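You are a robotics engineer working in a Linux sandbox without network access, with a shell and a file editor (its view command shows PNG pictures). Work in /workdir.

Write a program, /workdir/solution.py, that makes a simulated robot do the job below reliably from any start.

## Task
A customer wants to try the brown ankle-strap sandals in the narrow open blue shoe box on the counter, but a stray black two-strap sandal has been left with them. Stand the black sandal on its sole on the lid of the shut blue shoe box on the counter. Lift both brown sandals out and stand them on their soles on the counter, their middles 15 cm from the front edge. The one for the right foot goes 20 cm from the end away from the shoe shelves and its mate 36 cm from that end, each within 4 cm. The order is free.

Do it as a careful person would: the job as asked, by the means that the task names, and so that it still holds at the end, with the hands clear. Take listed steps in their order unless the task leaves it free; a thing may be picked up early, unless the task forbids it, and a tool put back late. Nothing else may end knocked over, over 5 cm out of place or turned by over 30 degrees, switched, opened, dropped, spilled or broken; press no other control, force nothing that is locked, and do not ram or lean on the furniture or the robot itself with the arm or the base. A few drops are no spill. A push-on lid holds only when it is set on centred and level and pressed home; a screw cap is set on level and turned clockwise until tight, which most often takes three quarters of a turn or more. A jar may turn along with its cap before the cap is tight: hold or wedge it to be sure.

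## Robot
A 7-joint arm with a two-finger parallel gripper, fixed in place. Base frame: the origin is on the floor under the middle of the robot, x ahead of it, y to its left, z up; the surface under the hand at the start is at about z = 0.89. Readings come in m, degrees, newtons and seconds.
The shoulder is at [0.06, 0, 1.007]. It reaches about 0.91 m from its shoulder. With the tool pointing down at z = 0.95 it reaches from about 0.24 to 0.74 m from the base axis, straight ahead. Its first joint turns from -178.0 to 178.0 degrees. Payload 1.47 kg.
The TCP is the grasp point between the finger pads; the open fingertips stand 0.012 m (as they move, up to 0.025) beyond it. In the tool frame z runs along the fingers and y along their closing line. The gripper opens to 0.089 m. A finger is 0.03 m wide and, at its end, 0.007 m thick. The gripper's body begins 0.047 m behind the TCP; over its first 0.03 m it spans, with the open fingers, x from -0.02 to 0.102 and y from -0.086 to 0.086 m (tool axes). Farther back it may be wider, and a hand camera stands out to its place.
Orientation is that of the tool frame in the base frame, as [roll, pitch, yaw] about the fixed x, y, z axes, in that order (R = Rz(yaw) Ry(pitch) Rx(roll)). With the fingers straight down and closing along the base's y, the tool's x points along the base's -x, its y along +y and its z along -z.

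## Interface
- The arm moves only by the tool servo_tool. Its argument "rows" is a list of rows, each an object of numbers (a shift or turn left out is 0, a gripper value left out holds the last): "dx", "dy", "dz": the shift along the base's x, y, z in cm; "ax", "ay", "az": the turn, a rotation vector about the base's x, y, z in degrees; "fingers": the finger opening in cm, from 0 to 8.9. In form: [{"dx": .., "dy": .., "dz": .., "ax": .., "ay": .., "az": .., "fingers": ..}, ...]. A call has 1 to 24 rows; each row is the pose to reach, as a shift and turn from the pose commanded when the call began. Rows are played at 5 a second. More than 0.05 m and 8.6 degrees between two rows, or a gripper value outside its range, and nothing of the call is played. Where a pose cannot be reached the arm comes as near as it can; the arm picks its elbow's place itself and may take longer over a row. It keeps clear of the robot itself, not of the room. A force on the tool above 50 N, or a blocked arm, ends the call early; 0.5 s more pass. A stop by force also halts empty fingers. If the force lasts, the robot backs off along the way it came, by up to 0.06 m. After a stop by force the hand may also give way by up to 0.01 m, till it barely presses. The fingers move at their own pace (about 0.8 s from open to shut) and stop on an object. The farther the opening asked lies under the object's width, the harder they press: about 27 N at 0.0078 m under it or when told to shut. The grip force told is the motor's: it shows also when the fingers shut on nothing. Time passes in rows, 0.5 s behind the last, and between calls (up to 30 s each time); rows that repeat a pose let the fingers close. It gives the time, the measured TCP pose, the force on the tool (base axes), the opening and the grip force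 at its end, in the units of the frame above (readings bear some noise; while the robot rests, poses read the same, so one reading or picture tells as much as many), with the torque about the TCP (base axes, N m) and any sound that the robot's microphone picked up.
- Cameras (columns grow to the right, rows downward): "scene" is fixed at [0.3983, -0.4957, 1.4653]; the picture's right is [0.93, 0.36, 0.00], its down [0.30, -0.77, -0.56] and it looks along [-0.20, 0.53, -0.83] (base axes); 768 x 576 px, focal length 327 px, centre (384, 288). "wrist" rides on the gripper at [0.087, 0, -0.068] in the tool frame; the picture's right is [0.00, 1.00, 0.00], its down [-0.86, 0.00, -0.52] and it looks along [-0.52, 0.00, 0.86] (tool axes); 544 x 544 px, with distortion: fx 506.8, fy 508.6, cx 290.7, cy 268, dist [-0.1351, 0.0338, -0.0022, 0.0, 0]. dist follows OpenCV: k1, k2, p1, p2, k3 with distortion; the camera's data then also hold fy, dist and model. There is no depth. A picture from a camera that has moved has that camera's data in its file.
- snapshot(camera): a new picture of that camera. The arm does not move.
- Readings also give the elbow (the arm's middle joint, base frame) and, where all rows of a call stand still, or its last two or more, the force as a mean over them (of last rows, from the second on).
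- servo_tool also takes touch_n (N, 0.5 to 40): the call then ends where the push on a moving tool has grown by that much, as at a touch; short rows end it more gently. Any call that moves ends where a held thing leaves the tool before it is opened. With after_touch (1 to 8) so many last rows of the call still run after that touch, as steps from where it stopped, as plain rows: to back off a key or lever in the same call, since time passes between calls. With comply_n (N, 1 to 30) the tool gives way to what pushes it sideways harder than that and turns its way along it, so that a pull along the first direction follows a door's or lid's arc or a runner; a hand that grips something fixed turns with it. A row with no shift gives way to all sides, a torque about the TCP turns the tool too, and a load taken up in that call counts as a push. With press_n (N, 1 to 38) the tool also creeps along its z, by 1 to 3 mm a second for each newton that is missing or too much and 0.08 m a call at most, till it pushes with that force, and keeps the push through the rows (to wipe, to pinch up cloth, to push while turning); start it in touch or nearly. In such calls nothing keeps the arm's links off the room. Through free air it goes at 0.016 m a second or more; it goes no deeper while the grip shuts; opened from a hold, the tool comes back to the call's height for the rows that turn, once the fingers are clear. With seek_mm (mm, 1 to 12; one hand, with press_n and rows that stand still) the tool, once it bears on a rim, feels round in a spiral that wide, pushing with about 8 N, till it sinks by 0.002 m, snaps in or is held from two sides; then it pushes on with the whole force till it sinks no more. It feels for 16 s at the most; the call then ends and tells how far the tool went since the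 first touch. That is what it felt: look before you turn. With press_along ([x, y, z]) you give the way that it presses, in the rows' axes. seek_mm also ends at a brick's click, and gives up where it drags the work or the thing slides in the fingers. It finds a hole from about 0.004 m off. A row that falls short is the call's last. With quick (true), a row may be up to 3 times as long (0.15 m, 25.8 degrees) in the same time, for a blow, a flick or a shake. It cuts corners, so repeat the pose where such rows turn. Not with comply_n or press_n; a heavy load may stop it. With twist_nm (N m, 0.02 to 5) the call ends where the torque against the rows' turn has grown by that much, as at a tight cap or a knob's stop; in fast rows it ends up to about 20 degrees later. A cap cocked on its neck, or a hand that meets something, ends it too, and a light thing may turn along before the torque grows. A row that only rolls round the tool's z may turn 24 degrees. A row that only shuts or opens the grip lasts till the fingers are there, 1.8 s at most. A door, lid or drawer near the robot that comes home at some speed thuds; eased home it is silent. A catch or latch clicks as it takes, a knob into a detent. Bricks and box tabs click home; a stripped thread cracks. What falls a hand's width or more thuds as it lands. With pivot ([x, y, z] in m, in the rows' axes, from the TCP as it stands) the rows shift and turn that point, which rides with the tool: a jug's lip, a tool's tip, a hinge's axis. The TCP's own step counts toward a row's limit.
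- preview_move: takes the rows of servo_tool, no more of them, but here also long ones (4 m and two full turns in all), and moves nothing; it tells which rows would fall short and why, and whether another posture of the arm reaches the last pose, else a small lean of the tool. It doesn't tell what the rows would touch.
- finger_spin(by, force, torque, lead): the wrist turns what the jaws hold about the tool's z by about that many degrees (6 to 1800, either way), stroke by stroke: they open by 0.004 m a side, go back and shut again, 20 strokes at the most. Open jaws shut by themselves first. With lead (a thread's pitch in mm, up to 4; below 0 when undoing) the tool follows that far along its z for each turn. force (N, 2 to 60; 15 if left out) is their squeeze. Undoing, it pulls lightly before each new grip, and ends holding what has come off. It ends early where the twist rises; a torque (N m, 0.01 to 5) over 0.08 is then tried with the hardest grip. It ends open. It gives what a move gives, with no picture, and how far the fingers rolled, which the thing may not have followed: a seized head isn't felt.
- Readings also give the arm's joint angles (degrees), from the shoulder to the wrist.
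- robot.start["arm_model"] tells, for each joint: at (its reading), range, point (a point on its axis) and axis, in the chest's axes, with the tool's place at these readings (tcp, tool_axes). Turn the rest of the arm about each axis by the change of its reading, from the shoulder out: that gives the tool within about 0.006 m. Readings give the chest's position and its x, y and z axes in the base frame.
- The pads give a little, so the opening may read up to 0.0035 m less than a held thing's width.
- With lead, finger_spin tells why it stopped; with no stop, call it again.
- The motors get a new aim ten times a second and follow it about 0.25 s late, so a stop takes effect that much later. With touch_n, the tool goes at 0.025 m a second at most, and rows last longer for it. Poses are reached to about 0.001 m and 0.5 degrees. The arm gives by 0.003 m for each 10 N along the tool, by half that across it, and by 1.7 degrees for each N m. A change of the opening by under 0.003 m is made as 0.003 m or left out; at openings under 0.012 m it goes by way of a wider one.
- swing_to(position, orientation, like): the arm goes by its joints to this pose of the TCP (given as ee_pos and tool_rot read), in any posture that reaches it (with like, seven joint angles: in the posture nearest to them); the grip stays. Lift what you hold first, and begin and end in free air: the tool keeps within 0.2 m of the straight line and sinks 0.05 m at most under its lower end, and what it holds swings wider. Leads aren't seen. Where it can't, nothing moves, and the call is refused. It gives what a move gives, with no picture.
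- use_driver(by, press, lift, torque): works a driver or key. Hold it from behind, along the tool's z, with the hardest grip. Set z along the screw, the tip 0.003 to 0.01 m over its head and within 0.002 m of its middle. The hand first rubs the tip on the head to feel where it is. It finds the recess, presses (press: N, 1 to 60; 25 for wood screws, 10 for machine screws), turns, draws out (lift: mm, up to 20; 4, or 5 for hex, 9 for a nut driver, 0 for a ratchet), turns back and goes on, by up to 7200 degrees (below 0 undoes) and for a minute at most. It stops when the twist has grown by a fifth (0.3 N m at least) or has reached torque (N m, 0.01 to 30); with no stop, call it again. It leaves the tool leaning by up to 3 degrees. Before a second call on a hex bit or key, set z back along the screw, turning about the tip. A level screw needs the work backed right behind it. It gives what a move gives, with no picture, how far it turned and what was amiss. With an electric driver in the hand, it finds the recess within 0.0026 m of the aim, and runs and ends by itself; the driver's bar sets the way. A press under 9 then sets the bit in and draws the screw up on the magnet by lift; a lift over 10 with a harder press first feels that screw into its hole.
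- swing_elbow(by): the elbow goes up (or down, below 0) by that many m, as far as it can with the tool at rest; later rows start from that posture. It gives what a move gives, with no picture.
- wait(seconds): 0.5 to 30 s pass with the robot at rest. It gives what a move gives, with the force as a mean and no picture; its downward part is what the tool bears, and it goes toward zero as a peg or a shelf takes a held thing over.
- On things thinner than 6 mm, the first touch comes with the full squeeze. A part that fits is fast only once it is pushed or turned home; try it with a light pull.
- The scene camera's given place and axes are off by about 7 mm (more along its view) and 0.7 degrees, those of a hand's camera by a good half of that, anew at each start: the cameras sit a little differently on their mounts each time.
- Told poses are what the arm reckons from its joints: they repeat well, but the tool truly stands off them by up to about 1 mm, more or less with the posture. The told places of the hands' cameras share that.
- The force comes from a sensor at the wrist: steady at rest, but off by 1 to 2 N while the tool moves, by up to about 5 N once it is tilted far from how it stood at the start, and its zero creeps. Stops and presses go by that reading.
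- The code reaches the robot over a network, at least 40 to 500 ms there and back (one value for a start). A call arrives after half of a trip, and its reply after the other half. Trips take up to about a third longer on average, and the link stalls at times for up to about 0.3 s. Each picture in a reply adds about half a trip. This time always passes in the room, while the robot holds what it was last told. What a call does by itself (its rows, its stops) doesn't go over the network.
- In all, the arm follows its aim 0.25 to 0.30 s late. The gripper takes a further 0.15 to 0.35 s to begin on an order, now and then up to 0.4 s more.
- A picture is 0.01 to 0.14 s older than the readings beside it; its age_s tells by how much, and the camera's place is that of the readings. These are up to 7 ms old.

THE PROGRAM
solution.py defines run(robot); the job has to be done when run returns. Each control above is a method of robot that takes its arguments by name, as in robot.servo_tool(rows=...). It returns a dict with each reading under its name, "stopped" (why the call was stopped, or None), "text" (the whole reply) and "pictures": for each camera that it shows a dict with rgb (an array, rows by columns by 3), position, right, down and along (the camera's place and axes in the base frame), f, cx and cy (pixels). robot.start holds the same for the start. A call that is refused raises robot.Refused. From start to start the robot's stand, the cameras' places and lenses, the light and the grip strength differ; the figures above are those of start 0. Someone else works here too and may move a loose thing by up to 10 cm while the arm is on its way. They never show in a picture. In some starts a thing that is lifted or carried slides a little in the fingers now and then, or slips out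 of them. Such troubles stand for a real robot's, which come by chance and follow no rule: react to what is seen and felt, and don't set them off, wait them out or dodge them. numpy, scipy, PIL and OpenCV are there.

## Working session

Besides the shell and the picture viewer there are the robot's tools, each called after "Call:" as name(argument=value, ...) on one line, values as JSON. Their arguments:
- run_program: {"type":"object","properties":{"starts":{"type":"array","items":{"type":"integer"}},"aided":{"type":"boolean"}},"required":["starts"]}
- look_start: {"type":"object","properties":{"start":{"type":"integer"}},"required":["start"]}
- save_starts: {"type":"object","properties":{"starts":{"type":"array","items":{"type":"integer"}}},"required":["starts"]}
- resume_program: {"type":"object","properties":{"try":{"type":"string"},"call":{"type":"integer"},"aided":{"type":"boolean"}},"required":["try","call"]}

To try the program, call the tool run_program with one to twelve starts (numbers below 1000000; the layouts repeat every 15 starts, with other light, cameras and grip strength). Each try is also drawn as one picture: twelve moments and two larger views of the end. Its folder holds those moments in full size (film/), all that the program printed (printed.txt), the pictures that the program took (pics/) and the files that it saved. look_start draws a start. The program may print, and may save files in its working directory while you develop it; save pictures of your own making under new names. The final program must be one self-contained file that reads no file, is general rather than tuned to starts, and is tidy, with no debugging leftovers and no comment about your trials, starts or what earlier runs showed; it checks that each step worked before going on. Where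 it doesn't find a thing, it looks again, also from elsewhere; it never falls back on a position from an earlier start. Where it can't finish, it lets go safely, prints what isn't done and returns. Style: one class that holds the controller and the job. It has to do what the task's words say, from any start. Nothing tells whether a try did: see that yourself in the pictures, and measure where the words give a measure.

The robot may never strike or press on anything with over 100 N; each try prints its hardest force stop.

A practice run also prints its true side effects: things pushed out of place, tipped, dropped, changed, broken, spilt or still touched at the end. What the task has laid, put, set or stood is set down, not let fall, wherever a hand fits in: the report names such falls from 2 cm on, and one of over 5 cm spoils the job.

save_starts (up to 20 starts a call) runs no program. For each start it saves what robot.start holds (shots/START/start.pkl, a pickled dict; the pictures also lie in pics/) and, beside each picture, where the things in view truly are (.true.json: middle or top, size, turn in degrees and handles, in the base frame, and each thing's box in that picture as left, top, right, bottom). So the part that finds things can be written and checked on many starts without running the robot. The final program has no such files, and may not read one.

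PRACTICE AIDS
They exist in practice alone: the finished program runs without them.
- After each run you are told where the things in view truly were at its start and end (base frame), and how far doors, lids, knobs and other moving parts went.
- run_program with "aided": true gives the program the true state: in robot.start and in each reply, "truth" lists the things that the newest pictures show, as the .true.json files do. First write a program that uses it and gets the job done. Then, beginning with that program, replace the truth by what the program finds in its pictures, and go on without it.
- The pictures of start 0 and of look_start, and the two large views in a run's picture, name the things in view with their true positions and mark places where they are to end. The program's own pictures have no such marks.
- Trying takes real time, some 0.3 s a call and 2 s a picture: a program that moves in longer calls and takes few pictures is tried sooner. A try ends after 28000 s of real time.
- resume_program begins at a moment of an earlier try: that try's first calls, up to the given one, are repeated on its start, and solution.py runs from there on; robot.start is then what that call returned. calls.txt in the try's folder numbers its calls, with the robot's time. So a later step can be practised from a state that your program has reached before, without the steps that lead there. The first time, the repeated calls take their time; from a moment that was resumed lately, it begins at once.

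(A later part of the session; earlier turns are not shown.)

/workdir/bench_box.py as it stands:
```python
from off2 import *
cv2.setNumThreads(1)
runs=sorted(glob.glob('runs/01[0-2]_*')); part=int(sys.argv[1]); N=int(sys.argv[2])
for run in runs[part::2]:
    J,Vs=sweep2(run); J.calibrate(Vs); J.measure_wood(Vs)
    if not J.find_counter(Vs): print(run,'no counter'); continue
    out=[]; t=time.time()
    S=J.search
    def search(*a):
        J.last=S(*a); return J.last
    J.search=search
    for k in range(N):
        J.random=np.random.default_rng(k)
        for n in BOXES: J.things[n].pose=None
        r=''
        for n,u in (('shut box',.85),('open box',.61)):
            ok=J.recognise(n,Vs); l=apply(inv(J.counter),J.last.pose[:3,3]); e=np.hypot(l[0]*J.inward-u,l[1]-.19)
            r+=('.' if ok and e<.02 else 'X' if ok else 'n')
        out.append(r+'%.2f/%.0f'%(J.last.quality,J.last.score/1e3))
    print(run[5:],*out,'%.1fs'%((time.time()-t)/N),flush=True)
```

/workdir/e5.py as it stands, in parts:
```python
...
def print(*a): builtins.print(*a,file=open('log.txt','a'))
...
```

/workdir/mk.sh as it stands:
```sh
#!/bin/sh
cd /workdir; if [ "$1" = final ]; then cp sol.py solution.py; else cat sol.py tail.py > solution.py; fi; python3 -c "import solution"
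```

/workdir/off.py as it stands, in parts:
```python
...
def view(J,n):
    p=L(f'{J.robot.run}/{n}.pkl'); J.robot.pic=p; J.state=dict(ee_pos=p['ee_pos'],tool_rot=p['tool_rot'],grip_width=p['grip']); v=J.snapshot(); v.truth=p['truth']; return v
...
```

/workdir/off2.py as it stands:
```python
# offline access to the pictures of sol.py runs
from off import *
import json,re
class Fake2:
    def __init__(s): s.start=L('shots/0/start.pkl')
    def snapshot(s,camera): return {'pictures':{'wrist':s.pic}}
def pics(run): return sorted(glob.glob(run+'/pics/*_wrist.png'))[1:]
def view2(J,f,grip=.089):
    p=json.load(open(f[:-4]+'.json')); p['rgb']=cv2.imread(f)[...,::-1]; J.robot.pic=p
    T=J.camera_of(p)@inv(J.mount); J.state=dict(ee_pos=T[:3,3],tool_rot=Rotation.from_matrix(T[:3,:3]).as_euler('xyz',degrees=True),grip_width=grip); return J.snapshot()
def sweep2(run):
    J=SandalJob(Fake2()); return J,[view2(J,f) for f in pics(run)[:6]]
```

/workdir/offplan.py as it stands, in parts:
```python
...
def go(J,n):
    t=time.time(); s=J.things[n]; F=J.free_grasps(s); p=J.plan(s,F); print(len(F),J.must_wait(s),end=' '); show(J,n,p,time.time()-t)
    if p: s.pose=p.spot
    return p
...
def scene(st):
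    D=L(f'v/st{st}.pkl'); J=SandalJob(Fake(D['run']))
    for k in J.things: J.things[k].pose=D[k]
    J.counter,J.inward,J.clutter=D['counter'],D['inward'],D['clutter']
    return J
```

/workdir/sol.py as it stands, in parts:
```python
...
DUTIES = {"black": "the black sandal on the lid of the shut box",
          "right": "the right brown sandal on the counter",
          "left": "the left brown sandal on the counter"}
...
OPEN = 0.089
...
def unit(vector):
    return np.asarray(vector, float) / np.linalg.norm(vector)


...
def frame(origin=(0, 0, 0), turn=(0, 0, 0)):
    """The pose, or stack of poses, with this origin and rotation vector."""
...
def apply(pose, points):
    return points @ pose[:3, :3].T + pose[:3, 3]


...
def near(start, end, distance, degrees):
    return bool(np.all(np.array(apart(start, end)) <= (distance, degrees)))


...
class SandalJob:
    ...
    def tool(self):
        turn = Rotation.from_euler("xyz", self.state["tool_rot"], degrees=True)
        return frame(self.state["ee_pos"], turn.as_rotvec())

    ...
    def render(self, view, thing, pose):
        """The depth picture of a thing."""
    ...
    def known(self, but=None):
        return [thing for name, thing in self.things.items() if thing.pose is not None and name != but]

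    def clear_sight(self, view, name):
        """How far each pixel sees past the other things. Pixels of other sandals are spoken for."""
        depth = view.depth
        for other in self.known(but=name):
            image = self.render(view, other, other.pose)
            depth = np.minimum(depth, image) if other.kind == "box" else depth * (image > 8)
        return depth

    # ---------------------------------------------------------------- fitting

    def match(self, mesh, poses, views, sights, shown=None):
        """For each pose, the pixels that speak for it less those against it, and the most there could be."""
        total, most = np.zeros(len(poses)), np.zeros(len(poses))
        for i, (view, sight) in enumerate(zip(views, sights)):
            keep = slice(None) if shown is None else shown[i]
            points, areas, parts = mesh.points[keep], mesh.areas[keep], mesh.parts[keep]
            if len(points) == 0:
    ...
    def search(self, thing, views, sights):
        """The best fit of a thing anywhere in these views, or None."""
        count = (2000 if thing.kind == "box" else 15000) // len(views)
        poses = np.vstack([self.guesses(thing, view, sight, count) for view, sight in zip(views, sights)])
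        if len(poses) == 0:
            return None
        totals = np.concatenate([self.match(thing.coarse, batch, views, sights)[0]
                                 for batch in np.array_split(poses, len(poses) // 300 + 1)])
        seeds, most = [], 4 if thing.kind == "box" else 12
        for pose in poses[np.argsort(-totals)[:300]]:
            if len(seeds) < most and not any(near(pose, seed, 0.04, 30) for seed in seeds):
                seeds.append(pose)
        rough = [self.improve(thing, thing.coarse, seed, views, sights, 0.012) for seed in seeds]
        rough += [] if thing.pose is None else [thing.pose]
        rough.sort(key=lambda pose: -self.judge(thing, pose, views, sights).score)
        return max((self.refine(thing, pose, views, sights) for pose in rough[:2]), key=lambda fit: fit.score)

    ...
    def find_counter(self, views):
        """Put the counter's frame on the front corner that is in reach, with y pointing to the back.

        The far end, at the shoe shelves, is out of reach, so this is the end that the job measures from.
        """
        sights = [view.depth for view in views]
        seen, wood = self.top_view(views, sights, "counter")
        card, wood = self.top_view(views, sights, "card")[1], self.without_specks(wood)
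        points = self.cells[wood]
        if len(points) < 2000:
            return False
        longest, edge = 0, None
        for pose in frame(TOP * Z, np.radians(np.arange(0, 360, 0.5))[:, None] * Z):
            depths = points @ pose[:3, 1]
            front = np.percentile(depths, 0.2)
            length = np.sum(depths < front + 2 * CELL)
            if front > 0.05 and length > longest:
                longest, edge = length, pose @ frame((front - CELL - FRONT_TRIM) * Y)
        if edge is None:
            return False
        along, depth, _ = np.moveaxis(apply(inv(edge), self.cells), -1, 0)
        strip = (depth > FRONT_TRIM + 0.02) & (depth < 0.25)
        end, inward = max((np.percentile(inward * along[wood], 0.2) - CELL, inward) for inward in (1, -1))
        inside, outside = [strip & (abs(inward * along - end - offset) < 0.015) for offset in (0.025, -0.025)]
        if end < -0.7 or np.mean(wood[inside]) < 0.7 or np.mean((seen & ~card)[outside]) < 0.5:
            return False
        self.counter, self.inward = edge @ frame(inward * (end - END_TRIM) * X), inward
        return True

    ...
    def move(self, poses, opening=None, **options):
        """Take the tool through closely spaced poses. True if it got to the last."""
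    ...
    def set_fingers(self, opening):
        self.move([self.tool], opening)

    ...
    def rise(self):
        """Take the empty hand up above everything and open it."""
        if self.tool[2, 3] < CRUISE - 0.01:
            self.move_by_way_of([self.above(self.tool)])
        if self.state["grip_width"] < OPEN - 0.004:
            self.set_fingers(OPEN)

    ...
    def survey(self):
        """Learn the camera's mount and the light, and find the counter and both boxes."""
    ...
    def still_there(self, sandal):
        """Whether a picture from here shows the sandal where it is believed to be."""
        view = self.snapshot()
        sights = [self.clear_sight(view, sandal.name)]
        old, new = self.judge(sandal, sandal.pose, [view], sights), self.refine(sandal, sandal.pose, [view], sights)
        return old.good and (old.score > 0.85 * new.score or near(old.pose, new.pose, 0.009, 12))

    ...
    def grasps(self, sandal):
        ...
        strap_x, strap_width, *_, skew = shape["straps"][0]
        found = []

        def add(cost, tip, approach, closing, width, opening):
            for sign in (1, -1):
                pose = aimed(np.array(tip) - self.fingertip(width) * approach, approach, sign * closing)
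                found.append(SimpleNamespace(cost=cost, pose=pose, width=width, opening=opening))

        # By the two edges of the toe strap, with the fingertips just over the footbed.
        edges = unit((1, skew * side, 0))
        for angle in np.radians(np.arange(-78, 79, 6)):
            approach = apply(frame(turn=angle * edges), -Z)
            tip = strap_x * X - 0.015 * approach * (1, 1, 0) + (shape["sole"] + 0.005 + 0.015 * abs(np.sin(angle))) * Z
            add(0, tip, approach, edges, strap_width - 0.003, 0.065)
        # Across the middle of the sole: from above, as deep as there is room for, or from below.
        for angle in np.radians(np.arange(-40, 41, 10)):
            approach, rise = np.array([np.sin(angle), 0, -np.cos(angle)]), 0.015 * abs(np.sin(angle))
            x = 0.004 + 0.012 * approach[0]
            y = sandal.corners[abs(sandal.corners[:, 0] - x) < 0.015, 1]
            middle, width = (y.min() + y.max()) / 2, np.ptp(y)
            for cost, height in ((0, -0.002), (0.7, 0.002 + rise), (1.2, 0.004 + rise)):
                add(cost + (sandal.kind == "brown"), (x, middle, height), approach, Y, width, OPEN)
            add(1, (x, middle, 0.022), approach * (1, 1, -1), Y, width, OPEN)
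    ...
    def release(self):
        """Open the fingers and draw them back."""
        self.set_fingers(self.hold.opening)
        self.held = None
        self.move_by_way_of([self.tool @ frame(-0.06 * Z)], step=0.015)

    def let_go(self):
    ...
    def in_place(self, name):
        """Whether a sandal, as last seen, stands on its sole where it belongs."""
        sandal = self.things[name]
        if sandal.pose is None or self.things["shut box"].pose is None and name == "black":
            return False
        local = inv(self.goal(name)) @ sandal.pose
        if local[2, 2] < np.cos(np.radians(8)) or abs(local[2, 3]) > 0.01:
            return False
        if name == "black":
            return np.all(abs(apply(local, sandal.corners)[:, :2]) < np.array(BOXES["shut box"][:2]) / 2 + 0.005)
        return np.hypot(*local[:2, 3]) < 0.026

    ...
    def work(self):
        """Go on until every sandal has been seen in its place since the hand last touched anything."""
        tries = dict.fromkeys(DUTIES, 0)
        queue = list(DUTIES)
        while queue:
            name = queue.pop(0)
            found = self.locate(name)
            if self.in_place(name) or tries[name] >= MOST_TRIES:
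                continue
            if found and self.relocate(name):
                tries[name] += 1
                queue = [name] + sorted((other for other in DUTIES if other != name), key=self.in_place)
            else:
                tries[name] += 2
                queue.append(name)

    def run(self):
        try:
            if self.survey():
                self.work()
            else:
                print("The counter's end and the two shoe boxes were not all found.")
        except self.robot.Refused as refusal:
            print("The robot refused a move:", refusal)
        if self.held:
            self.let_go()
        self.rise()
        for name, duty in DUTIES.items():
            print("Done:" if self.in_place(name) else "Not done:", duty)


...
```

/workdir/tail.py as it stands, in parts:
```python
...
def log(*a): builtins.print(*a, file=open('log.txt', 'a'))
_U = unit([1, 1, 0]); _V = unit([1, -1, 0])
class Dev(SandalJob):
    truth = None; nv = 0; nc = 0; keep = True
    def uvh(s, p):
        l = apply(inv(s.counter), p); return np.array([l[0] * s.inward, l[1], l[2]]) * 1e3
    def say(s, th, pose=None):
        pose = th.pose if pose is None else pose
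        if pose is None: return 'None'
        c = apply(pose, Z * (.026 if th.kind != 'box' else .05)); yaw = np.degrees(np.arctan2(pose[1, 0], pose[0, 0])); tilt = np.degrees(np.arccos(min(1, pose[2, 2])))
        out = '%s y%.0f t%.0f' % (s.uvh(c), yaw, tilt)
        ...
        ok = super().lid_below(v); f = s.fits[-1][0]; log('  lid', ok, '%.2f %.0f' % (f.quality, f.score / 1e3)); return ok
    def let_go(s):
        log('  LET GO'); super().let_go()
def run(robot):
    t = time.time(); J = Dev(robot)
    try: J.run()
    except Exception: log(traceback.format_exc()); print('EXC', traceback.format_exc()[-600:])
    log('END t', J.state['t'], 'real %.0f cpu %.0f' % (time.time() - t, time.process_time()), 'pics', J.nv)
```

```bash
cd /workdir && export OMP_NUM_THREADS=1 OPENBLAS_NUM_THREADS=1 && python3 - <<'E'
s=open('sol.py').read()
old=s[s.index('    def clear_sight('):s.index('    # ---------------------------------------------------------------- fitting')]
new='''    def clear_sight(self, view, name):
        """How far each pixel sees past the other things. Only a sandal may show in front of a box."""
        depth = view.depth
        for other in self.known(but=name):
            image = self.render(view, other, other.pose)
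            depth = np.minimum(depth, image) if other.kind == "box" and name in DUTIES else depth * (image > 8)
        return depth

'''
s=s.replace(old,new)
s=s.replace('count = (2000 if thing.kind == "box" else 15000) // len(views)','count = (5000 if thing.kind == "box" else 15000) // len(views)')
s=s.replace('seeds, most = [], 4 if thing.kind == "box" else 12','seeds, most = [], 6 if thing.kind == "box" else 12')
open('sol.py','w').write(s)
E
(python3 bench_box.py 0 12 > v/b0.txt & python3 bench_box.py 1 12 > v/b1.txt; wait); cat v/b0.txt v/b1.txt | awk '{n=0; for(i=2;i<NF;i++) if(substr($i,1,2)==".."){n++} else {printf "%s ", $i}; print $1, n "/" NF-2, $2, $NF}'
```

```text
010_start17 12/12 ..0.43/19 2.0s
010_start19 12/12 ..0.42/20 2.0s
010_start21 12/12 ..0.42/21 2.1s
011_start17 12/12 ..0.43/19 2.1s
011_start24 12/12 ..0.41/20 2.1s
011_start26 12/12 ..0.43/18 2.1s
012_start28 12/12 ..0.40/18 2.1s
012_start30 12/12 ..0.40/19 2.1s
012_start32 12/12 ..0.44/19 1.9s
010_start18 12/12 ..0.43/21 2.1s
010_start20 12/12 ..0.44/19 2.1s
010_start22 12/12 ..0.42/20 2.0s
011_start23 12/12 ..0.42/18 2.2s
011_start25 12/12 ..0.42/20 2.1s
011_start27 12/12 ..0.41/20 2.1s
012_start29 12/12 ..0.44/19 2.0s
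012_start31 12/12 ..0.42/20 2.2s
012_start33 12/12 ..0.40/19 2.1s
```

```bash
cd /workdir && export OMP_NUM_THREADS=1 OPENBLAS_NUM_THREADS=1 && python3 - <<'E'
s=open('sol.py').read()
def rep(a,b):
    global s
    assert s.count(a)==1,(s.count(a),a); s=s.replace(a,b)
rep('''        return old.good and (old.score > 0.85 * new.score or near(old.pose, new.pose, 0.009, 12))''',
'''        return new.good and (old.score > 0.85 * new.score or near(old.pose, new.pose, 0.013, 12))''')
rep('''        # By the two edges of the toe strap, with the fingertips just over the footbed.
        edges = unit((1, skew * side, 0))
        for angle in np.radians(np.arange(-78, 79, 6)):
            approach = apply(frame(turn=angle * edges), -Z)
            tip = strap_x * X - 0.015 * approach * (1, 1, 0) + (shape["sole"] + 0.005 + 0.015 * abs(np.sin(angle))) * Z
            add(0, tip, approach, edges, strap_width - 0.003, 0.065)
''','''        # By the two edges of the toe strap, as deep as there is room for, with the fingertips just over the footbed.
        edges = unit((1, skew * side, 0))
        for angle in np.radians(np.arange(-78, 79, 6)):
            approach = apply(frame(turn=angle * edges), -Z)
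            middle = strap_x * X + (shape["sole"] + 0.005 + 0.015 * abs(np.sin(angle))) * Z
            for cost, short in ((0, 0.006), (0.6, 0.015)):
                add(cost, middle - short * approach * (1, 1, 0), approach, edges, strap_width - 0.003, 0.065)
''')
open('sol.py','w').write(s)
E
cat offplan.py mkst.py
```

```text
from off import *
def show(J,name,plan,t):
    if plan is None: print(name,'NO PLAN',t); return
    s=J.things[name]; g=plan.grasp; st=s.pose@g.pose; rest=plan.rest; loc=inv(J.goal(name))@rest
    around=J.obstacles(name)
    print(name,'cost %.2f w %.3f'%(g.cost,g.width),'zS',g.pose[:3,2].round(2),'xW',st[:3,0].round(2),'zW',st[:3,2].round(2),'room %.1f'%(1e3*J.room(st,g.opening,np.vstack([around,apply(s.pose,s.fine.points)]))),
      'rest',(loc[:3,3]*1e3).round(),'yaw %d tilt %d'%(np.degrees(np.arctan2(loc[1,0],loc[0,0])),round(np.degrees(np.arccos(min(1,loc[2,2]))))),'q',np.degrees(plan.joints).round(),'sink %.0f'%((plan.end-plan.low)[2,3]*1e3),'tip %.0f'%(1e3*(g.pose[2,3]+g.pose[2,2]*J.fingertip(g.width))),'h',[int((p[2,3]-TOP)*1e3) for p in plan.way],'t %.1f'%t)
def go(J,n):
    t=time.time(); s=J.things[n]; F=J.free_grasps(s); p=J.plan(s,F); print(len(F),J.must_wait(s),end=' '); show(J,n,p,time.time()-t)
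    if p: s.pose=p.spot
    return p
if __name__=='__main__':
  for r in RUNS[:3]:
    J,S=setup(r); J.find_counter(S); T=J.things
    print([J.recognise(n,S) for n in BOXES])
    K=[view(J,n) for n in ('k0','k1')]; J.recognise('black',K); J.note_clutter(S); J.note_clutter(K); print(len(J.clutter))
    go(J,'black')
    A=[view(J,n) for n in ('Aa','Ab')]; J.recognise('left',A); T['right'].pose=None
    A=[view(J,n) for n in ('Ba','Bb')]; J.recognise('right',A)
    go(J,'left'); go(J,'right')
def scene(st):
    D=L(f'v/st{st}.pkl'); J=SandalJob(Fake(D['run']))
    for k in J.things: J.things[k].pose=D[k]
    J.counter,J.inward,J.clutter=D['counter'],D['inward'],D['clutter']
    return J
from offplan import *
print(RUNS)
done=set()
for r in RUNS:
    O=origin(r); st={-9:0,-6:1,1:2}[int(round(O[0]*100))]; print(r,st)
    if st in done: continue
    done.add(st)
    J,S=setup(r); J.find_counter(S); T=J.things
    print([J.recognise(n,S) for n in BOXES])
    K=[view(J,n) for n in ('k0','k1')]; J.recognise('black',K); J.note_clutter(S); J.note_clutter(K)
    k=T['black'].pose; go(J,'black')
    A=[view(J,n) for n in ('Aa','Ab')]; J.recognise('left',A); T['right'].pose=None
    A=[view(J,n) for n in ('Ba','Bb')]; J.recognise('right',A); T['black'].pose=k
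    pickle.dump({k:t.pose for k,t in T.items()}|dict(counter=J.counter,inward=J.inward,clutter=J.clutter,run=r),open(f'v/st{st}.pkl','wb'))
```

```bash
cd /workdir && export OMP_NUM_THREADS=1 OPENBLAS_NUM_THREADS=1 && cat > t.py <<'E'
from offplan import *
for st in range(3):
    J=scene(st)
    for n in ('black','right','left'): go(J,n)
E
python3 t.py
```

```text
49 False black cost 0.00 w 0.060 zS [ 0.  0. -1.] xW [ 0.71  0.7  -0.01] zW [ 0.   -0.02 -1.  ] room 10.3 rest [-0.  0.  2.] yaw 0 tilt 0 q [-29.   1.  -1.  89.  -1.  89. -75.] sink 0 tip -2 h [145, 144, 144, 144, 143, 143, 142, 142] t 2.1
14 False right cost 0.31 w 0.033 zS [ 0.09  0.97 -0.21] xW [-0.73 -0.66 -0.19] zW [ 0.    0.27 -0.96] room 4.3 rest [ 0.  0. 11.] yaw 0 tilt 15 q [-30.   3.  -5.  87.  13. 100. 102.] sink 14 tip 28 h [201, 201, 201, 206, 196, 126, 123, 123, 118, 96, 93, 93, 93, 93] t 0.4
14 False left cost 0.34 w 0.033 zS [ 0.09 -0.95 -0.31] xW [ 0.64  0.71 -0.28] zW [-0.35 -0.06 -0.94] room 4.3 rest [ 6.  0. 14.] yaw 0 tilt 20 q [-25.  11.   2.  76. -12. 111. -72.] sink 18 tip 28 h [203, 205, 197, 182, 112, 110, 110, 101] t 0.4
50 False black cost 0.00 w 0.060 zS [ 0.  0. -1.] xW [ 0.71  0.7  -0.01] zW [-0.01 -0.01 -1.  ] room 10.3 rest [-0. -0.  2.] yaw 0 tilt 0 q [-32.  14.  -0.  73.  -0.  94. -77.] sink 0 tip -2 h [144, 144, 144, 143, 143, 143, 142, 142] t 1.4
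15 False right cost 0.22 w 0.033 zS [ 0.09  0.95 -0.31] xW [-0.72 -0.64 -0.28] zW [ 0.06  0.35 -0.94] room 4.6 rest [0. 0. 7.] yaw 0 tilt 10 q [-35.  14.  -7.  73.  19. 104.  98.] sink 10 tip 28 h [204, 204, 204, 208, 174, 126, 126, 123, 99, 93, 89, 89, 89] t 0.5
12 False left cost 0.31 w 0.033 zS [ 0.09 -0.97 -0.21] xW [ 0.67  0.72 -0.18] zW [-0.28  0.02 -0.96] room 4.3 rest [ 6. -0. 17.] yaw 0 tilt 25 q [-30.  20.   1.  63.  -8. 112. -77.] sink 22 tip 28 h [204, 205, 197, 183, 112, 112, 112, 103] t 0.4
40 False black cost 0.06 w 0.060 zS [-0.34  0.   -0.94] xW [0.66 0.67 0.34] zW [ 0.28  0.21 -0.94] room 8.7 rest [ 0. -0.  7.] yaw 180 tilt 0 q [-37.  17.  -4.  71.  21.  87. -87.] sink 0 tip -2 h [144, 145, 146, 144, 144, 143, 143, 143, 142] t 2.9
14 False right cost 0.32 w 0.033 zS [ 0.09  0.97 -0.21] xW [-0.72 -0.66 -0.2 ] zW [ 0.02  0.28 -0.96] room 4.3 rest [ 0.  0. 11.] yaw 0 tilt 15 q [-30.  31.  -5.  48.  17. 109. 106.] sink 14 tip 28 h [201, 201, 201, 205, 197, 128, 123, 123, 119, 96, 92, 91, 91, 91] t 0.4
13 False left cost 0.31 w 0.033 zS [ 0.09 -0.97 -0.21] xW [ 0.67  0.72 -0.18] zW [-0.27  0.01 -0.96] room 4.3 rest [ 6. -0. 17.] yaw 0 tilt 25 q [-26.  27.   0.  52.  -7. 115. -73.] sink 22 tip 28 h [203, 205, 197, 183, 112, 112, 112, 103] t 1.0
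```

```bash
cd /workdir && export OMP_NUM_THREADS=1 OPENBLAS_NUM_THREADS=1 && python3 - <<'E'
s=open('sol.py').read()
def rep(a,b):
    global s
    assert s.count(a)==1,(s.count(a),a); s=s.replace(a,b)
rep('''        self.set_fingers(self.hold.opening)
        self.held = None
''','''        self.set_fingers(self.hold.opening)
        self.held.lost_at = None
        self.held = None
''')
rep('''        """Whether a sandal, as last seen, stands on its sole where it belongs."""
        sandal = self.things[name]
        if sandal.pose is None or self.things["shut box"].pose is None and name == "black":
            return False
''','''        """Whether a sandal, as last seen, stands on its sole where it belongs, and didn't just fall there."""
        sandal = self.things[name]
        if sandal.pose is None or sandal.lost_at is not None:
            return False
        if name == "black" and self.things["shut box"].pose is None:
            return False
''')
rep('''        try:
            if self.survey():
                self.work()
            else:
                print("The counter's end and the two shoe boxes were not all found.")
        except self.robot.Refused as refusal:
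            print("The robot refused a move:", refusal)
        if self.held:
            self.let_go()
        self.rise()
''','''        for stage in (self.work, self.withdraw):
            try:
                stage()
            except self.robot.Refused as refusal:
                print("The robot refused a move:", refusal)
''')
rep('''        tries = dict.fromkeys(DUTIES, 0)
''','''        if not self.survey():
            print("The counter's end and the two shoe boxes were not all found.")
            return
        tries = dict.fromkeys(DUTIES, 0)
''')
rep('''    def run(self):
''','''    def withdraw(self):
        """Set down whatever is still held and take the hand clear."""
        if self.held:
            self.let_go()
        self.rise()

    def run(self):
''')
rep('''        if end < -0.7 or np.mean(wood[inside]) < 0.7 or np.mean((seen & ~card)[outside]) < 0.5:
''','''        if end < -0.7 or wood[inside].sum() <= 0.7 * inside.sum() or (seen & ~card)[outside].sum() <= outside.sum() / 2:
''')
open('sol.py','w').write(s)
t=open('tail.py').read()
t=t.replace('''    def let_go(s):''','''    drop = None
    def move_by_way_of(s, corners, step=.04, **o):
        if s.drop and s.held and s.held.name == s.drop[0] and step == .04:
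            f = s.drop[1]; s.drop = None; k = int(f * (len(corners) - 1))
            super().move_by_way_of(corners[:k + 1]); log('  TEST DROP at', s.uvh(s.tool[:3, 3]))
            s.move([s.tool] * 3, OPEN); s.move([s.tool], 0.0); return False
        return super().move_by_way_of(corners, step, **o)
    def let_go(s):''')
t=t.replace('''    try: J.run()''','''    if DROPS:
        g = np.random.default_rng(int(robot.start['pictures']['wrist']['rgb'].sum())); J.drop = (str(g.choice(DROPS)), g.uniform(*SPAN)); log('will drop', J.drop)
    try: J.run()''')
t=t.replace('class Dev(','DROPS = []; SPAN = (0, .7)\nclass Dev(')
open('tail.py','w').write(t)
E
sed -i "s/^DROPS = .*/DROPS = ['black', 'right', 'left']; SPAN = (0, .7)/" tail.py && ./mk.sh dev
cat > lg.sh <<'E'
#!/bin/sh
# compact view of the dev logs of one run number
for f in runs/$1_*/log.txt; do echo "== $f"; grep -E "will drop|TEST DROP|LOST|NO PLAN|LET GO|False|FAILED|Trace|END|plan [0-9]{1,3} " $f | grep -v "plan 1 " | cut -c1-150; done
E
chmod +x lg.sh
```

```text
(no output)
```

Call:
run_program(starts=[0,1,2,3,4,5], aided=true)

```text
start 0: the program ran to its end; ended at 282 s after 146 calls; force stops 0; side effects: none; picture: runs/014_start0/film.png
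truly, at the start (base frame, m): black two-strap sandal middle [0.474, -0.247, 1.016], turned -135.0 degrees; 168 by 300 mm shoe box lid middle [0.643, -0.078, 0.974], turned -135.0 degrees; walnut ankle-strap sandal middle [0.445, -0.277, 0.931], turned 135.0 degrees; stock counter top [0.898, -0.106, 0.89], turned -135.0 degrees; walnut ankle-strap sandal middle [0.504, -0.219, 0.931], turned 135.0 degrees; harbour sandal box middle [0.474, -0.247, 0.94], turned -135.0 degrees; crepe suede brush middle [0.421, -0.498, 0.905], turned -51.0 degrees; foam applicator middle [0.484, -0.435, 0.903]
truly, at the end (base frame, m): black two-strap sandal middle [0.651, -0.08, 1.014], turned 135.0 degrees; 168 by 300 mm shoe box lid middle [0.646, -0.077, 0.974], turned -135.0 degrees; walnut ankle-strap sandal middle [0.267, -0.374, 0.916], turned 134.0 degrees; stock counter top [0.898, -0.106, 0.89], turned -135.0 degrees; walnut ankle-strap sandal middle [0.153, -0.509, 0.916], turned 135.0 degrees; crepe suede brush middle [0.421, -0.498, 0.905], turned -51.0 degrees; new hold card middle [0.364, -0.59, 0.89], turned -131.0 degrees; foam applicator middle [0.484, -0.435, 0.903]; harbour sandal box middle [0.473, -0.247, 0.94], turned -135.0 degrees; dust cloth middle [0.219, -0.707, 0.893], its own corners [[0.211, -0.622, 0.891], [0.207, -0.625, 0.893], [0.209, -0.627, 0.894], [0.215, -0.626, 0.896]], 27% lying open
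truly, parts that move: top care unit drawer slides from 0 (shut) to 465 (open) mm: 0 at the start, 0 to 0 on the way, 0 at the end; printer power switch turns from -12 (shut) to 12 (open) degrees: 12 at the start, 12 to 12 on the way, 12 at the end
Done: the black sandal on the lid of the shut box
Done: the right brown sandal on the counter
Done: the left brown sandal on the counter

start 1: the program ran to its end; ended at 292 s after 151 calls; force stops 0; side effects: none; picture: runs/014_start1/film.png
truly, at the start (base frame, m): black two-strap sandal middle [0.51, -0.283, 1.016], turned -135.0 degrees; 168 by 300 mm shoe box lid middle [0.679, -0.113, 0.974], turned -135.0 degrees; walnut ankle-strap sandal middle [0.48, -0.313, 0.931], turned 135.0 degrees; stock counter top [0.933, -0.141, 0.89], turned -135.0 degrees; walnut ankle-strap sandal middle [0.539, -0.254, 0.931], turned 135.0 degrees
truly, at the end (base frame, m): black two-strap sandal middle [0.679, -0.115, 1.014], turned 136.0 degrees; 168 by 300 mm shoe box lid middle [0.679, -0.113, 0.974], turned -135.0 degrees; walnut ankle-strap sandal middle [0.311, -0.42, 0.916], turned 134.0 degrees; stock counter top [0.933, -0.141, 0.89], turned -135.0 degrees; walnut ankle-strap sandal middle [0.188, -0.542, 0.916], turned 135.0 degrees; crepe suede brush middle [0.456, -0.534, 0.905], turned -51.0 degrees; new hold card middle [0.4, -0.626, 0.89], turned -131.0 degrees; foam applicator middle [0.52, -0.47, 0.903]; harbour sandal box middle [0.509, -0.283, 0.94], turned -135.0 degrees; dust cloth middle [0.255, -0.742, 0.893], its own corners [[0.247, -0.657, 0.891], [0.242, -0.66, 0.893], [0.244, -0.663, 0.894], [0.25, -0.662, 0.896]], 27% lying open; VOID stamp middle [0.587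, -0.587, 0.929], turned -130.0 degrees
truly, parts that move: printer power switch turns from -12 (shut) to 12 (open) degrees: 12 at the start, 12 to 12 on the way, 12 at the end; print key slides from 0 (shut) to 3 (open) mm: -0 at the start, -0 to -0 on the way, -0 at the end; markdown dial turns from -45 (shut) to 45 (open) degrees: -45 at the start, -45 to -45 on the way, -45 at the end; clear key slides from 0 (shut) to 3 (open) mm: -0 at the start, -0 to -0 on the way, -0 at the end; scanner trigger slides from 0 (shut) to 5 (open) mm: -0 at the start, -0 to -0 on the way, -0 at the end
Done: the black sandal on the lid of the shut box
Done: the right brown sandal on the counter
Done: the left brown sandal on the counter

start 2: the program ran to its end; ended at 219 s after 132 calls; force stops 0; side effects: none; picture: runs/014_start2/film.png
truly, at the start (base frame, m): black two-strap sandal middle [0.58, -0.283, 1.016], turned -135.0 degrees; 168 by 300 mm shoe box lid middle [0.75, -0.113, 0.974], turned -135.0 degrees; walnut ankle-strap sandal middle [0.551, -0.313, 0.931], turned 135.0 degrees; stock counter top [1.004, -0.141, 0.89], turned -135.0 degrees; walnut ankle-strap sandal middle [0.61, -0.254, 0.931], turned 135.0 degrees; harbour sandal box middle [0.58, -0.283, 0.94], turned -135.0 degrees; foam applicator middle [0.591, -0.47, 0.903]; crepe suede brush middle [0.527, -0.534, 0.905], turned -51.0 degrees; old sale sticker middle [0.649, -0.06, 0.988], turned -125.0 degrees
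truly, at the end (base frame, m): black two-strap sandal middle [0.751, -0.11, 1.014], turned 136.0 degrees; 168 by 300 mm shoe box lid middle [0.75, -0.113, 0.974], turned -135.0 degrees; walnut ankle-strap sandal middle [0.378, -0.412, 0.916], turned 133.0 degrees; stock counter top [1.004, -0.141, 0.89], turned -135.0 degrees; walnut ankle-strap sandal middle [0.262, -0.538, 0.916], turned 135.0 degrees; crepe suede brush middle [0.527, -0.534, 0.905], turned -51.0 degrees; new hold card middle [0.47, -0.626, 0.89], turned -131.0 degrees; harbour sandal box middle [0.58, -0.282, 0.94], turned -135.0 degrees; top care unit drawer middle [0.411, -0.51, 0.761], slid to 0.0 (shut 0.0, open 0.465); dust cloth middle [0.325, -0.742, 0.893], its own corners [[0.317, -0.657, 0.891], [0.313, -0.66, 0.893], [0.315, -0.663, 0.894], [0.321, -0.662, 0.896]], 27% lying open; VOID stamp middle [0.658, -0.587, 0.929], turned -130.0 degrees
truly, parts that move: top care unit drawer slides from 0 (shut) to 465 (open) mm: 0 at the start, 0 to 0 on the way, 0 at the end; print key slides from 0 (shut) to 3 (open) mm: -0 at the start, -0 to -0 on the way, -0 at the end; printer power switch turns from -12 (shut) to 12 (open) degrees: 12 at the start, 12 to 12 on the way, 12 at the end; markdown dial turns from -45 (shut) to 45 (open) degrees: -45 at the start, -45 to -45 on the way, -45 at the end; clear key slides from 0 (shut) to 3 (open) mm: -0 at the start, -0 to -0 on the way, -0 at the end; printer lid turns from 0 (shut) to 100 (open) degrees: -0 at the start, -0 to -0 on the way, -0 at the end; scanner trigger slides from 0 (shut) to 5 (open) mm: -0 at the start, -0 to -0 on the way, -0 at the end; second care unit drawer slides from 0 (shut) to 465 (open) mm: 0 at the start,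 0 to 0 on the way, 0 at the end
Done: the black sandal on the lid of the shut box
Done: the right brown sandal on the counter
Done: the left brown sandal on the counter

start 3: the program ran to its end; ended at 218 s after 132 calls; force stops 0; side effects: box g3 was pushed out of place; picture: runs/014_start3/film.png
truly, at the start (base frame, m): black two-strap sandal middle [0.474, -0.247, 1.016], turned -135.0 degrees; 168 by 300 mm shoe box lid middle [0.643, -0.078, 0.974], turned -135.0 degrees; walnut ankle-strap sandal middle [0.445, -0.277, 0.931], turned 135.0 degrees; stock counter top [0.898, -0.106, 0.89], turned -135.0 degrees; walnut ankle-strap sandal middle [0.504, -0.219, 0.931], turned 135.0 degrees; old sale sticker middle [0.543, -0.025, 0.988], turned -125.0 degrees; fern sandal box middle [0.643, -0.078, 0.938], turned -135.0 degrees; harbour sandal box middle [0.474, -0.247, 0.94], turned -135.0 degrees
truly, at the end (base frame, m): black two-strap sandal middle [0.641, -0.082, 1.014], turned 135.0 degrees; 168 by 300 mm shoe box lid middle [0.643, -0.078, 0.974], turned -135.0 degrees; walnut ankle-strap sandal middle [0.27, -0.389, 0.916], turned 135.0 degrees; stock counter top [0.898, -0.106, 0.89], turned -135.0 degrees; walnut ankle-strap sandal middle [0.147, -0.509, 0.916], turned 136.0 degrees; crepe suede brush middle [0.421, -0.498, 0.905], turned -51.0 degrees; new hold card middle [0.364, -0.59, 0.89], turned -131.0 degrees; foam applicator middle [0.484, -0.435, 0.903]; dust cloth middle [0.219, -0.707, 0.893], its own corners [[0.211, -0.622, 0.891], [0.207, -0.625, 0.893], [0.209, -0.627, 0.894], [0.215, -0.626, 0.896]], 27% lying open; harbour sandal box middle [0.514, -0.215, 0.94], turned -144.0 degrees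; VOID stamp middle [0.552, -0.551, 0.929], turned -130.0 degrees
truly, parts that move: top care unit drawer slides from 0 (shut) to 465 (open) mm: 0 at the start, 0 to 0 on the way, 0 at the end; printer power switch turns from -12 (shut) to 12 (open) degrees: 12 at the start, 12 to 12 on the way, 12 at the end; print key slides from 0 (shut) to 3 (open) mm: -0 at the start, -0 to -0 on the way, -0 at the end; markdown dial turns from -45 (shut) to 45 (open) degrees: -45 at the start, -45 to -45 on the way, -45 at the end; clear key slides from 0 (shut) to 3 (open) mm: -0 at the start, -0 to -0 on the way, -0 at the end; scanner trigger slides from 0 (shut) to 5 (open) mm: -0 at the start, -0 to -0 on the way, -0 at the end
Done: the black sandal on the lid of the shut box
Done: the right brown sandal on the counter
Done: the left brown sandal on the counter

start 4: the program ran to its end; ended at 230 s after 140 calls; force stops 0; side effects: none; picture: runs/014_start4/film.png
truly, at the start (base frame, m): black two-strap sandal middle [0.51, -0.283, 1.016], turned -135.0 degrees; 168 by 300 mm shoe box lid middle [0.679, -0.113, 0.974], turned -135.0 degrees; walnut ankle-strap sandal middle [0.48, -0.313, 0.931], turned 135.0 degrees; stock counter top [0.933, -0.141, 0.89], turned -135.0 degrees; walnut ankle-strap sandal middle [0.539, -0.254, 0.931], turned 135.0 degrees; harbour sandal box middle [0.509, -0.283, 0.94], turned -135.0 degrees; old sale sticker middle [0.578, -0.06, 0.988], turned -125.0 degrees; foam applicator middle [0.52, -0.47, 0.903]; crepe suede brush middle [0.456, -0.534, 0.905], turned -51.0 degrees
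truly, at the end (base frame, m): black two-strap sandal middle [0.681, -0.115, 1.014], turned 134.0 degrees; 168 by 300 mm shoe box lid middle [0.679, -0.113, 0.974], turned -135.0 degrees; walnut ankle-strap sandal middle [0.306, -0.42, 0.916], turned 135.0 degrees; stock counter top [0.933, -0.141, 0.89], turned -135.0 degrees; walnut ankle-strap sandal middle [0.185, -0.544, 0.916], turned 135.0 degrees; crepe suede brush middle [0.456, -0.534, 0.905], turned -51.0 degrees; new hold card middle [0.4, -0.626, 0.89], turned -131.0 degrees; foam applicator middle [0.52, -0.47, 0.903]; harbour sandal box middle [0.509, -0.282, 0.94], turned -135.0 degrees; dust cloth middle [0.255, -0.742, 0.893], its own corners [[0.247, -0.657, 0.891], [0.242, -0.66, 0.893], [0.244, -0.663, 0.894], [0.25, -0.662, 0.896]], 27% lying open; VOID stamp middle [0.587, -0.587, 0.929], turned -130.0 degrees; parcel scale tare button middle [0.362, -0.821, 0.954], slid to -0.0 (shut 0.0, open 0.002)
truly, parts that move: top care unit drawer slides from 0 (shut) to 465 (open) mm: 0 at the start, 0 to 0 on the way, 0 at the end; printer power switch turns from -12 (shut) to 12 (open) degrees: 12 at the start, 12 to 12 on the way, 12 at the end; print key slides from 0 (shut) to 3 (open) mm: -0 at the start, -0 to -0 on the way, -0 at the end; markdown dial turns from -45 (shut) to 45 (open) degrees: -45 at the start, -45 to -45 on the way, -45 at the end; clear key slides from 0 (shut) to 3 (open) mm: -0 at the start, -0 to -0 on the way, -0 at the end; scanner trigger slides from 0 (shut) to 5 (open) mm: -0 at the start, -0 to -0 on the way, -0 at the end; parcel scale tare button slides from 0 (shut) to 2 (open) mm: -0 at the start, -0 to -0 on the way, -0 at the end
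Done: the black sandal on the lid of the shut box
Done: the right brown sandal on the counter
Done: the left brown sandal on the counter

start 5: the program ran to its end; ended at 261 s after 148 calls; force stops 0; side effects: none; picture: runs/014_start5/film.png
truly, at the start (base frame, m): black two-strap sandal middle [0.58, -0.283, 1.016], turned -135.0 degrees; 168 by 300 mm shoe box lid middle [0.75, -0.113, 0.974], turned -135.0 degrees; walnut ankle-strap sandal middle [0.551, -0.313, 0.931], turned 135.0 degrees; stock counter top [1.004, -0.141, 0.89], turned -135.0 degrees; walnut ankle-strap sandal middle [0.61, -0.254, 0.931], turned 135.0 degrees; old sale sticker middle [0.649, -0.06, 0.988], turned -125.0 degrees
truly, at the end (base frame, m): black two-strap sandal middle [0.75, -0.117, 1.014], turned 133.0 degrees; 168 by 300 mm shoe box lid middle [0.75, -0.113, 0.974], turned -135.0 degrees; walnut ankle-strap sandal middle [0.38, -0.427, 0.916], turned 134.0 degrees; stock counter top [1.004, -0.141, 0.89], turned -135.0 degrees; walnut ankle-strap sandal middle [0.255, -0.55, 0.916], turned 136.0 degrees; crepe suede brush middle [0.527, -0.534, 0.905], turned -51.0 degrees; new hold card middle [0.47, -0.626, 0.89], turned -131.0 degrees; foam applicator middle [0.591, -0.47, 0.903]; harbour sandal box middle [0.581, -0.284, 0.94], turned -135.0 degrees; dust cloth middle [0.325, -0.742, 0.893], its own corners [[0.317, -0.657, 0.891], [0.313, -0.66, 0.893], [0.315, -0.663, 0.894], [0.321, -0.662, 0.896]], 27% lying open; VOID stamp middle [0.658, -0.587, 0.929], turned -130.0 degrees
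truly, parts that move: printer power switch turns from -12 (shut) to 12 (open) degrees: 12 at the start, 12 to 12 on the way, 12 at the end; print key slides from 0 (shut) to 3 (open) mm: -0 at the start, -0 to -0 on the way, -0 at the end; clear key slides from 0 (shut) to 3 (open) mm: -0 at the start, -0 to -0 on the way, -0 at the end; markdown dial turns from -45 (shut) to 45 (open) degrees: -45 at the start, -45 to -45 on the way, -45 at the end; scanner trigger slides from 0 (shut) to 5 (open) mm: -0 at the start, -0 to -0 on the way, -0 at the end
Done: the black sandal on the lid of the shut box
Done: the right brown sandal on the counter
Done: the left brown sandal on the counter
```

```bash
cd /workdir && ./lg.sh 014; cut -c1-190 runs/014_start3/log.txt | sed -n '22,80p'
```

```text
== runs/014_start0/log.txt
will drop ('black', 0.6445627193483796)
  plan 49 cost 0.00 w60 z [  0.   0. -10.] x [-10.   0.   0.] rest [845.8 191.4 126. ] y-45 t0  h [144, 144, 142] 0.6s
  TEST DROP at [738.2 189.5 150.5]
  LOST 0.0
  plan 20 cost 1.24 w60 z [-3.4  0.  -9.4] x [-9.4  0.   3.4] rest [848.  192.1 124. ] y135 t0  h [154] 0.5s
  plan 14 cost 0.51 w33 z [ 0.9  9.5 -3.1] x [0.3 3.1 9.5] rest [195.5 150.   32.7] y135 t10  h [201, 202, 123, 102, 78] 0.1s
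  plan 14 cost 0.31 w33 z [ 0.9 -9.7 -2.1] x [ 0.2 -2.1  9.8] rest [371.  144.   40.9] y135 t25  h [202, 182, 111] 0.2s
  SWING FAILED [ 322.1 -266.9 1146.7] [-41.7 -41.5  10.6 136.6 -31.4  61.   24.4]
  SWING FAILED [ 278.2 -221.8 1130. ] [-41.8 -68.7  12.6 158.6 -29.9  49.5  21.6]
END t 280.8 real 327 cpu 51 pics 61
== runs/014_start1/log.txt
will drop ('black', 0.03972341396979617)
  plan 50 cost 0.00 w60 z [  0.   0. -10.] x [-10.   0.   0.] rest [844.2 191.2 126. ] y-45 t0  h [145, 144, 142] 0.7s
  TEST DROP at [599.8 195.1 157. ]
  LOST 0.0
  SWING FAILED [ 392.6 -175.  1246.3] [-26.8 -54.1   1.9 140.2 -12.   38.7   4.2]
  plan 49 cost 0.00 w60 z [  0.   0. -10.] x [-10.   0.   0.] rest [843.9 191.3 126. ] y-45 t0  h [145, 144, 143] 0.6s
  plan 14 cost 0.31 w33 z [ 0.9  9.7 -2.1] x [0.2 2.1 9.8] rest [193.3 150.   35.7] y135 t15  h [201, 202, 123, 100, 81] 0.1s
  plan 13 cost 0.31 w33 z [ 0.9 -9.7 -2.1] x [ 0.2 -2.1  9.8] rest [371.  150.   40.9] y135 t25  h [201, 182, 111] 0.2s
END t 291.1 real 312 cpu 51 pics 64
== runs/014_start2/log.txt
will drop ('right', 0.6523382717882936)
  plan 34 cost 0.02 w60 z [-1.7  0.  -9.8] x [-9.8  0.   1.7] rest [845.7 191.6 128.6] y135 t0  h [144, 144, 141] 1.1s
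  plan 12 cost 0.32 w33 z [ 0.9  9.7 -2.1] x [0.2 2.1 9.8] rest [193.3 150.   35.7] y135 t15  h [201, 201, 123, 97, 81] 0.2s
  TEST DROP at [380.5 107.4 118.7]
  LOST 0.0
  plan 75 cost 0.00 w33 z [  0.   0. -10.] x [ 0.9 10.   0. ] rest [200. 150.  26.] y135 t0  h [74, 74, 87] 2.5s
  plan 13 cost 0.31 w33 z [ 0.9 -9.7 -2.1] x [ 0.2 -2.1  9.8] rest [371.  144.   40.9] y135 t25  h [202, 182, 111] 0.2s
END t 218.8 real 263 cpu 49 pics 54
== runs/014_start3/log.txt
will drop ('left', 0.2532674457538427)
  plan 49 cost 0.00 w60 z [  0.   0. -10.] x [-10.   0.   0.] rest [844.4 193.1 126. ] y135 t0  h [146, 144, 142] 0.5s
  plan 12 cost 0.31 w33 z [ 0.9  9.7 -2.1] x [0.2 2.1 9.8] rest [193.3 150.   35.7] y135 t15  h [201, 202, 122, 101, 81] 0.1s
  plan 13 cost 0.31 w33 z [ 0.9 -9.7 -2.1] x [ 0.2 -2.1  9.8] rest [371.  150.   40.9] y135 t25  h [201, 183, 111] 0.1s
  TEST DROP at [515.4 125.6 199.3]
  LOST 0.0
  plan 66 cost 0.00 w33 z [  0.   0. -10.] x [-0.9 10.   0. ] rest [360. 150.  26.] y135 t0  h [80, 86] 2.9s
END t 218.2 real 265 cpu 47 pics 54
== runs/014_start4/log.txt
will drop ('black', 0.0356995894607641)
  plan 50 cost 0.00 w60 z [  0.   0. -10.] x [-10.   0.   0.] rest [844.2 193.1 126. ] y-45 t0  h [145, 144, 142] 0.7s
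  TEST DROP at [601.  196.4 161. ]
  LOST 0.0
  SWING FAILED [ 392.9 -190.1 1172.6] [-29.5 -56.2   0.8 153.9  -9.2  25.7   2.8]
  SWING FAILED [ 353.9 -173.4 1137. ] [-30.6 -73.9  -1.  174.   -8.7  10.9   0.2]
  plan 49 cost 0.00 w60 z [  0.   0. -10.] x [-10.   0.   0.] rest [845.  193.9 126. ] y-46 t0  h [144, 144, 142] 1.0s
  plan 14 cost 0.31 w33 z [ 0.9  9.7 -2.1] x [0.2 2.1 9.8] rest [193.3 150.   35.7] y135 t15  h [202, 202, 123, 97, 81] 0.2s
  plan 13 cost 0.31 w33 z [ 0.9 -9.7 -2.1] x [ 0.2 -2.1  9.8] rest [371.  150.   40.9] y135 t25  h [202, 183, 111] 0.2s
END t 229.2 real 265 cpu 47 pics 57
== runs/014_start5/log.txt
will drop ('black', 0.23564028930803407)
  plan 29 cost 0.06 w60 z [-3.4  0.  -9.4] x [-9.4  0.   3.4] rest [855.  192.9 131.1] y135 t0  h [145, 145, 142] 0.7s
  TEST DROP at [635.8 193.1 151.5]
  lid False 0.48 4
  plan 2 cost 2.79 w56 z [-6.4  0.  -7.7] x [-7.7  0.   6.4] rest [853.4 190.5 124. ] y134 t0  h [57, 154, 153] 0.1s
  plan 14 cost 0.31 w33 z [ 0.9  9.7 -2.1] x [0.2 2.1 9.8] rest [193.3 150.   35.7] y135 t15  h [201, 202, 122, 96, 81] 0.2s
  plan 13 cost 0.31 w33 z [ 0.9 -9.7 -2.1] x [ 0.2 -2.1  9.8] rest [371.  150.   40.9] y135 t25  h [202, 181, 112] 0.1s
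END t 261.0 real 312 cpu 51 pics 63
  rec shut box True 3 q0.84 s163 [844.5 192.9  50. ] y-45 t0 ERR [-1.7 -2.4 -0.   0.1  0. ] 2.3s
  rec black True 3 q0.71 s45 [841.1 195.  125.8] y135 t1 ERR [-0.9 -1.7  1.8 -0.2  1.4] 2.6s
LOCATE right t 67.1
  rec open box True 3 q0.62 s122 [606.2 192.8  50. ] y-45 t0 ERR [-1.  -2.5  0.  -0.1  0. ] 2.2s
  rec right True 3 q0.73 s26 [647.6 191.9  40.9] y135 t89 ERR [-0.7 -4.8 -0.1 -0.2  1.2] 2.1s
  rec left True 3 q0.74 s26 [564.  193.1  42.2] y135 t89 ERR [-1.5 -2.8  1.2 -0.4  1.1] 2.4s
  plan 12 cost 0.31 w33 z [ 0.9  9.7 -2.1] x [0.2 2.1 9.8] rest [193.3 150.   35.7] y135 t15  h [201, 202, 122, 101, 81] 0.1s
  there True q 0.82 0.86 ratio 0.92 [1.9 2.6]
  there True q 0.76 0.84 ratio 0.87 [4.1 1. ]
  fingers 0 0.0331 27.9 [-0.5, -0.3, 1.2]
  watch w32.0 q 0.66 0.77 SLID [2.1 0.9] old  [-1.3 -1.4  0.6  0.9  1.9] new [647.4 193.  166.8] y134 t89 ERR [-1.6 -0.1  1.8  0.1  2.2]
  plan 1 cost 0.31 w33 z [ 0.9  9.8 -2. ] x [0.1 2.  9.8] rest [193.3 150.   35.7] y135 t15  h [200, 201, 131, 100, 81] 0.1s
  watch w32.0 q 0.77 0.81  [0.7 2.9] old  [2.1 0.4 2.3 0.2 2.2] new [194.4 149.6  60.1] y135 t12 ERR [ 3.  -0.4  3.1  0.3 -0.5]
  stop stopped in row 7: the force on the tool changed by as much as was asked; the commanded pos short [28.6  0.4] F [0.4, -0.3, -1.5] []
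  watch w32.0 q 0.76 0.81 SLID [4.4 6.8] old  [ 3.1 -0.1  0.1  1.1  9.3] new [192.3 149.7  37.6] y135 t9 ERR [ 2.3 -0.3  2.6  0.6  2.6]
  fingers 0.065 0.0651 0.0 [0.1, -0.4, -0.1]
LOCATE right t 108.1
  rec right True 3 q0.80 s53 [190.9 146.7  26.2] y136 t0 ERR [ 0.1 -2.6  0.2 -0.5  0.3] 2.1s
LOCATE left t 118.4
  rec open box True 3 q0.80 s93 [606.5 192.2  50. ] y135 t0 ERR [-0.8 -3.   0.  -0.5  0. ] 1.5s
  rec left True 3 q0.72 s16 [564.6 192.7  41.7] y134 t89 ERR [-1.  -3.3  0.7 -0.7  0.9] 1.8s
  plan 13 cost 0.31 w33 z [ 0.9 -9.7 -2.1] x [ 0.2 -2.1  9.8] rest [371.  150.   40.9] y135 t25  h [201, 183, 111] 0.1s
  there True q 0.82 0.87 ratio 0.95 [2.2 1.9]
  there True q 0.76 0.80 ratio 0.90 [3.  4.4]
  fingers 0 0.032 24.1 [0.3, -0.1, 0.3]
  watch w32.0 q 0.69 0.71  [2.1 2.6] old  [-1.2 -0.7  0.8 -1.7  4.7] new [566.6 192.8 165.6] y135 t86 ERR [ 0.4 -1.   0.6 -0.8  2.3]
  plan 1 cost 0.31 w33 z [ 0.9 -9.7 -2.1] x [ 0.2 -2.1  9.8] rest [371.  150.   40.9] y135 t25  h [201, 189, 111] 0.1s
  TEST DROP at [515.4 125.6 199.3]
  LOST 0.0
LOCATE left t 151.3
  rec open box True 3 q0.81 s84 [657.8 196.9  50. ] y126 t0 ERR [-0.4 -4.  -0.   0.4  0. ] 1.7s
  rec left True 3 q0.81 s45 [491.6 158.9  27.2] y122 t1 ERR [-1.1 -2.4  1.2 -0.1  1. ] 1.9s
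  plan 66 cost 0.00 w33 z [  0.   0. -10.] x [-0.9 10.   0. ] rest [360. 150.  26.] y135 t0  h [80, 86] 2.9s
  there True q 0.82 0.89 ratio 0.90 [2.7 2.2]
  there True q 0.77 0.81 ratio 0.93 [3.4 2.6]
  fingers 0 0.0316 27.5 [-1.2, 2.2, 3.4]
  watch w31.6 q 0.62 0.66  [1.4 1. ] old  [-1.5 -1.6  2.1 -0.   1. ] new [491.9 159.7  67.3] y121 t1 ERR [-1.5 -1.   1.3 -0.5  0.8]
  plan 1 cost 0.00 w33 z [  0.   0. -10.] x [-0.9 10.   0. ] rest [360. 150.  26.] y135 t0  h [80, 86] 0.1s
  watch w31.6 q 0.58 0.64 SLID [1.7 1. ] old  [-2.  -1.   2.  -0.2 -0.8] new [358.8 150.7  68.9] y134 t1 ERR [-1.7  0.   0.9 -0.9 -0.1]
  stop stopped in row 10: the force on the tool changed by as much as was asked; the commanded po short [17.9  0.3] F [0.1, -0.1, -1.4] []
  watch w31.6 q 0.64 0.65  [1.3 1.5] old  [-1.   0.2  0.6 -0.4  0.6] new [360.2 150.5  28.7] y134 t2 ERR [-1.7 -0.2  1.7 -1.1  1.9]
  fingers 0.065 0.0647 0.0 [0.1, -0.1, 0.4]
LOCATE left t 190.2
  rec left True 3 q0.81 s56 [361.2 148.3  26.6] y136 t1 ERR [-1.4 -3.2  0.6  0.8  0.6] 3.2s
LOCATE black t 200.3
  no view (array([ 0.6, -0.1,  1. ]), array([-0.4, -0.4, -1. ]), 0.36)
  rec shut box True 3 q0.85 s154 [844.4 193.2  50. ] y-45 t0 ERR [-1.9 -2.1 -0.  -0.   0. ] 2.8s
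  rec black True 3 q0.68 s43 [840.8 195.2 125.2] y135 t2 ERR [-1.3 -1.5  1.2 -0.2  1.6] 2.4s
LOCATE right t 208.4
  rec right True 3 q0.82 s57 [190.9 146.6  25.9] y135 t0 ERR [ 0.1 -2.7 -0.1 -0.5  0.2] 2.4s
END t 218.2 real 265 cpu 47 pics 54
```

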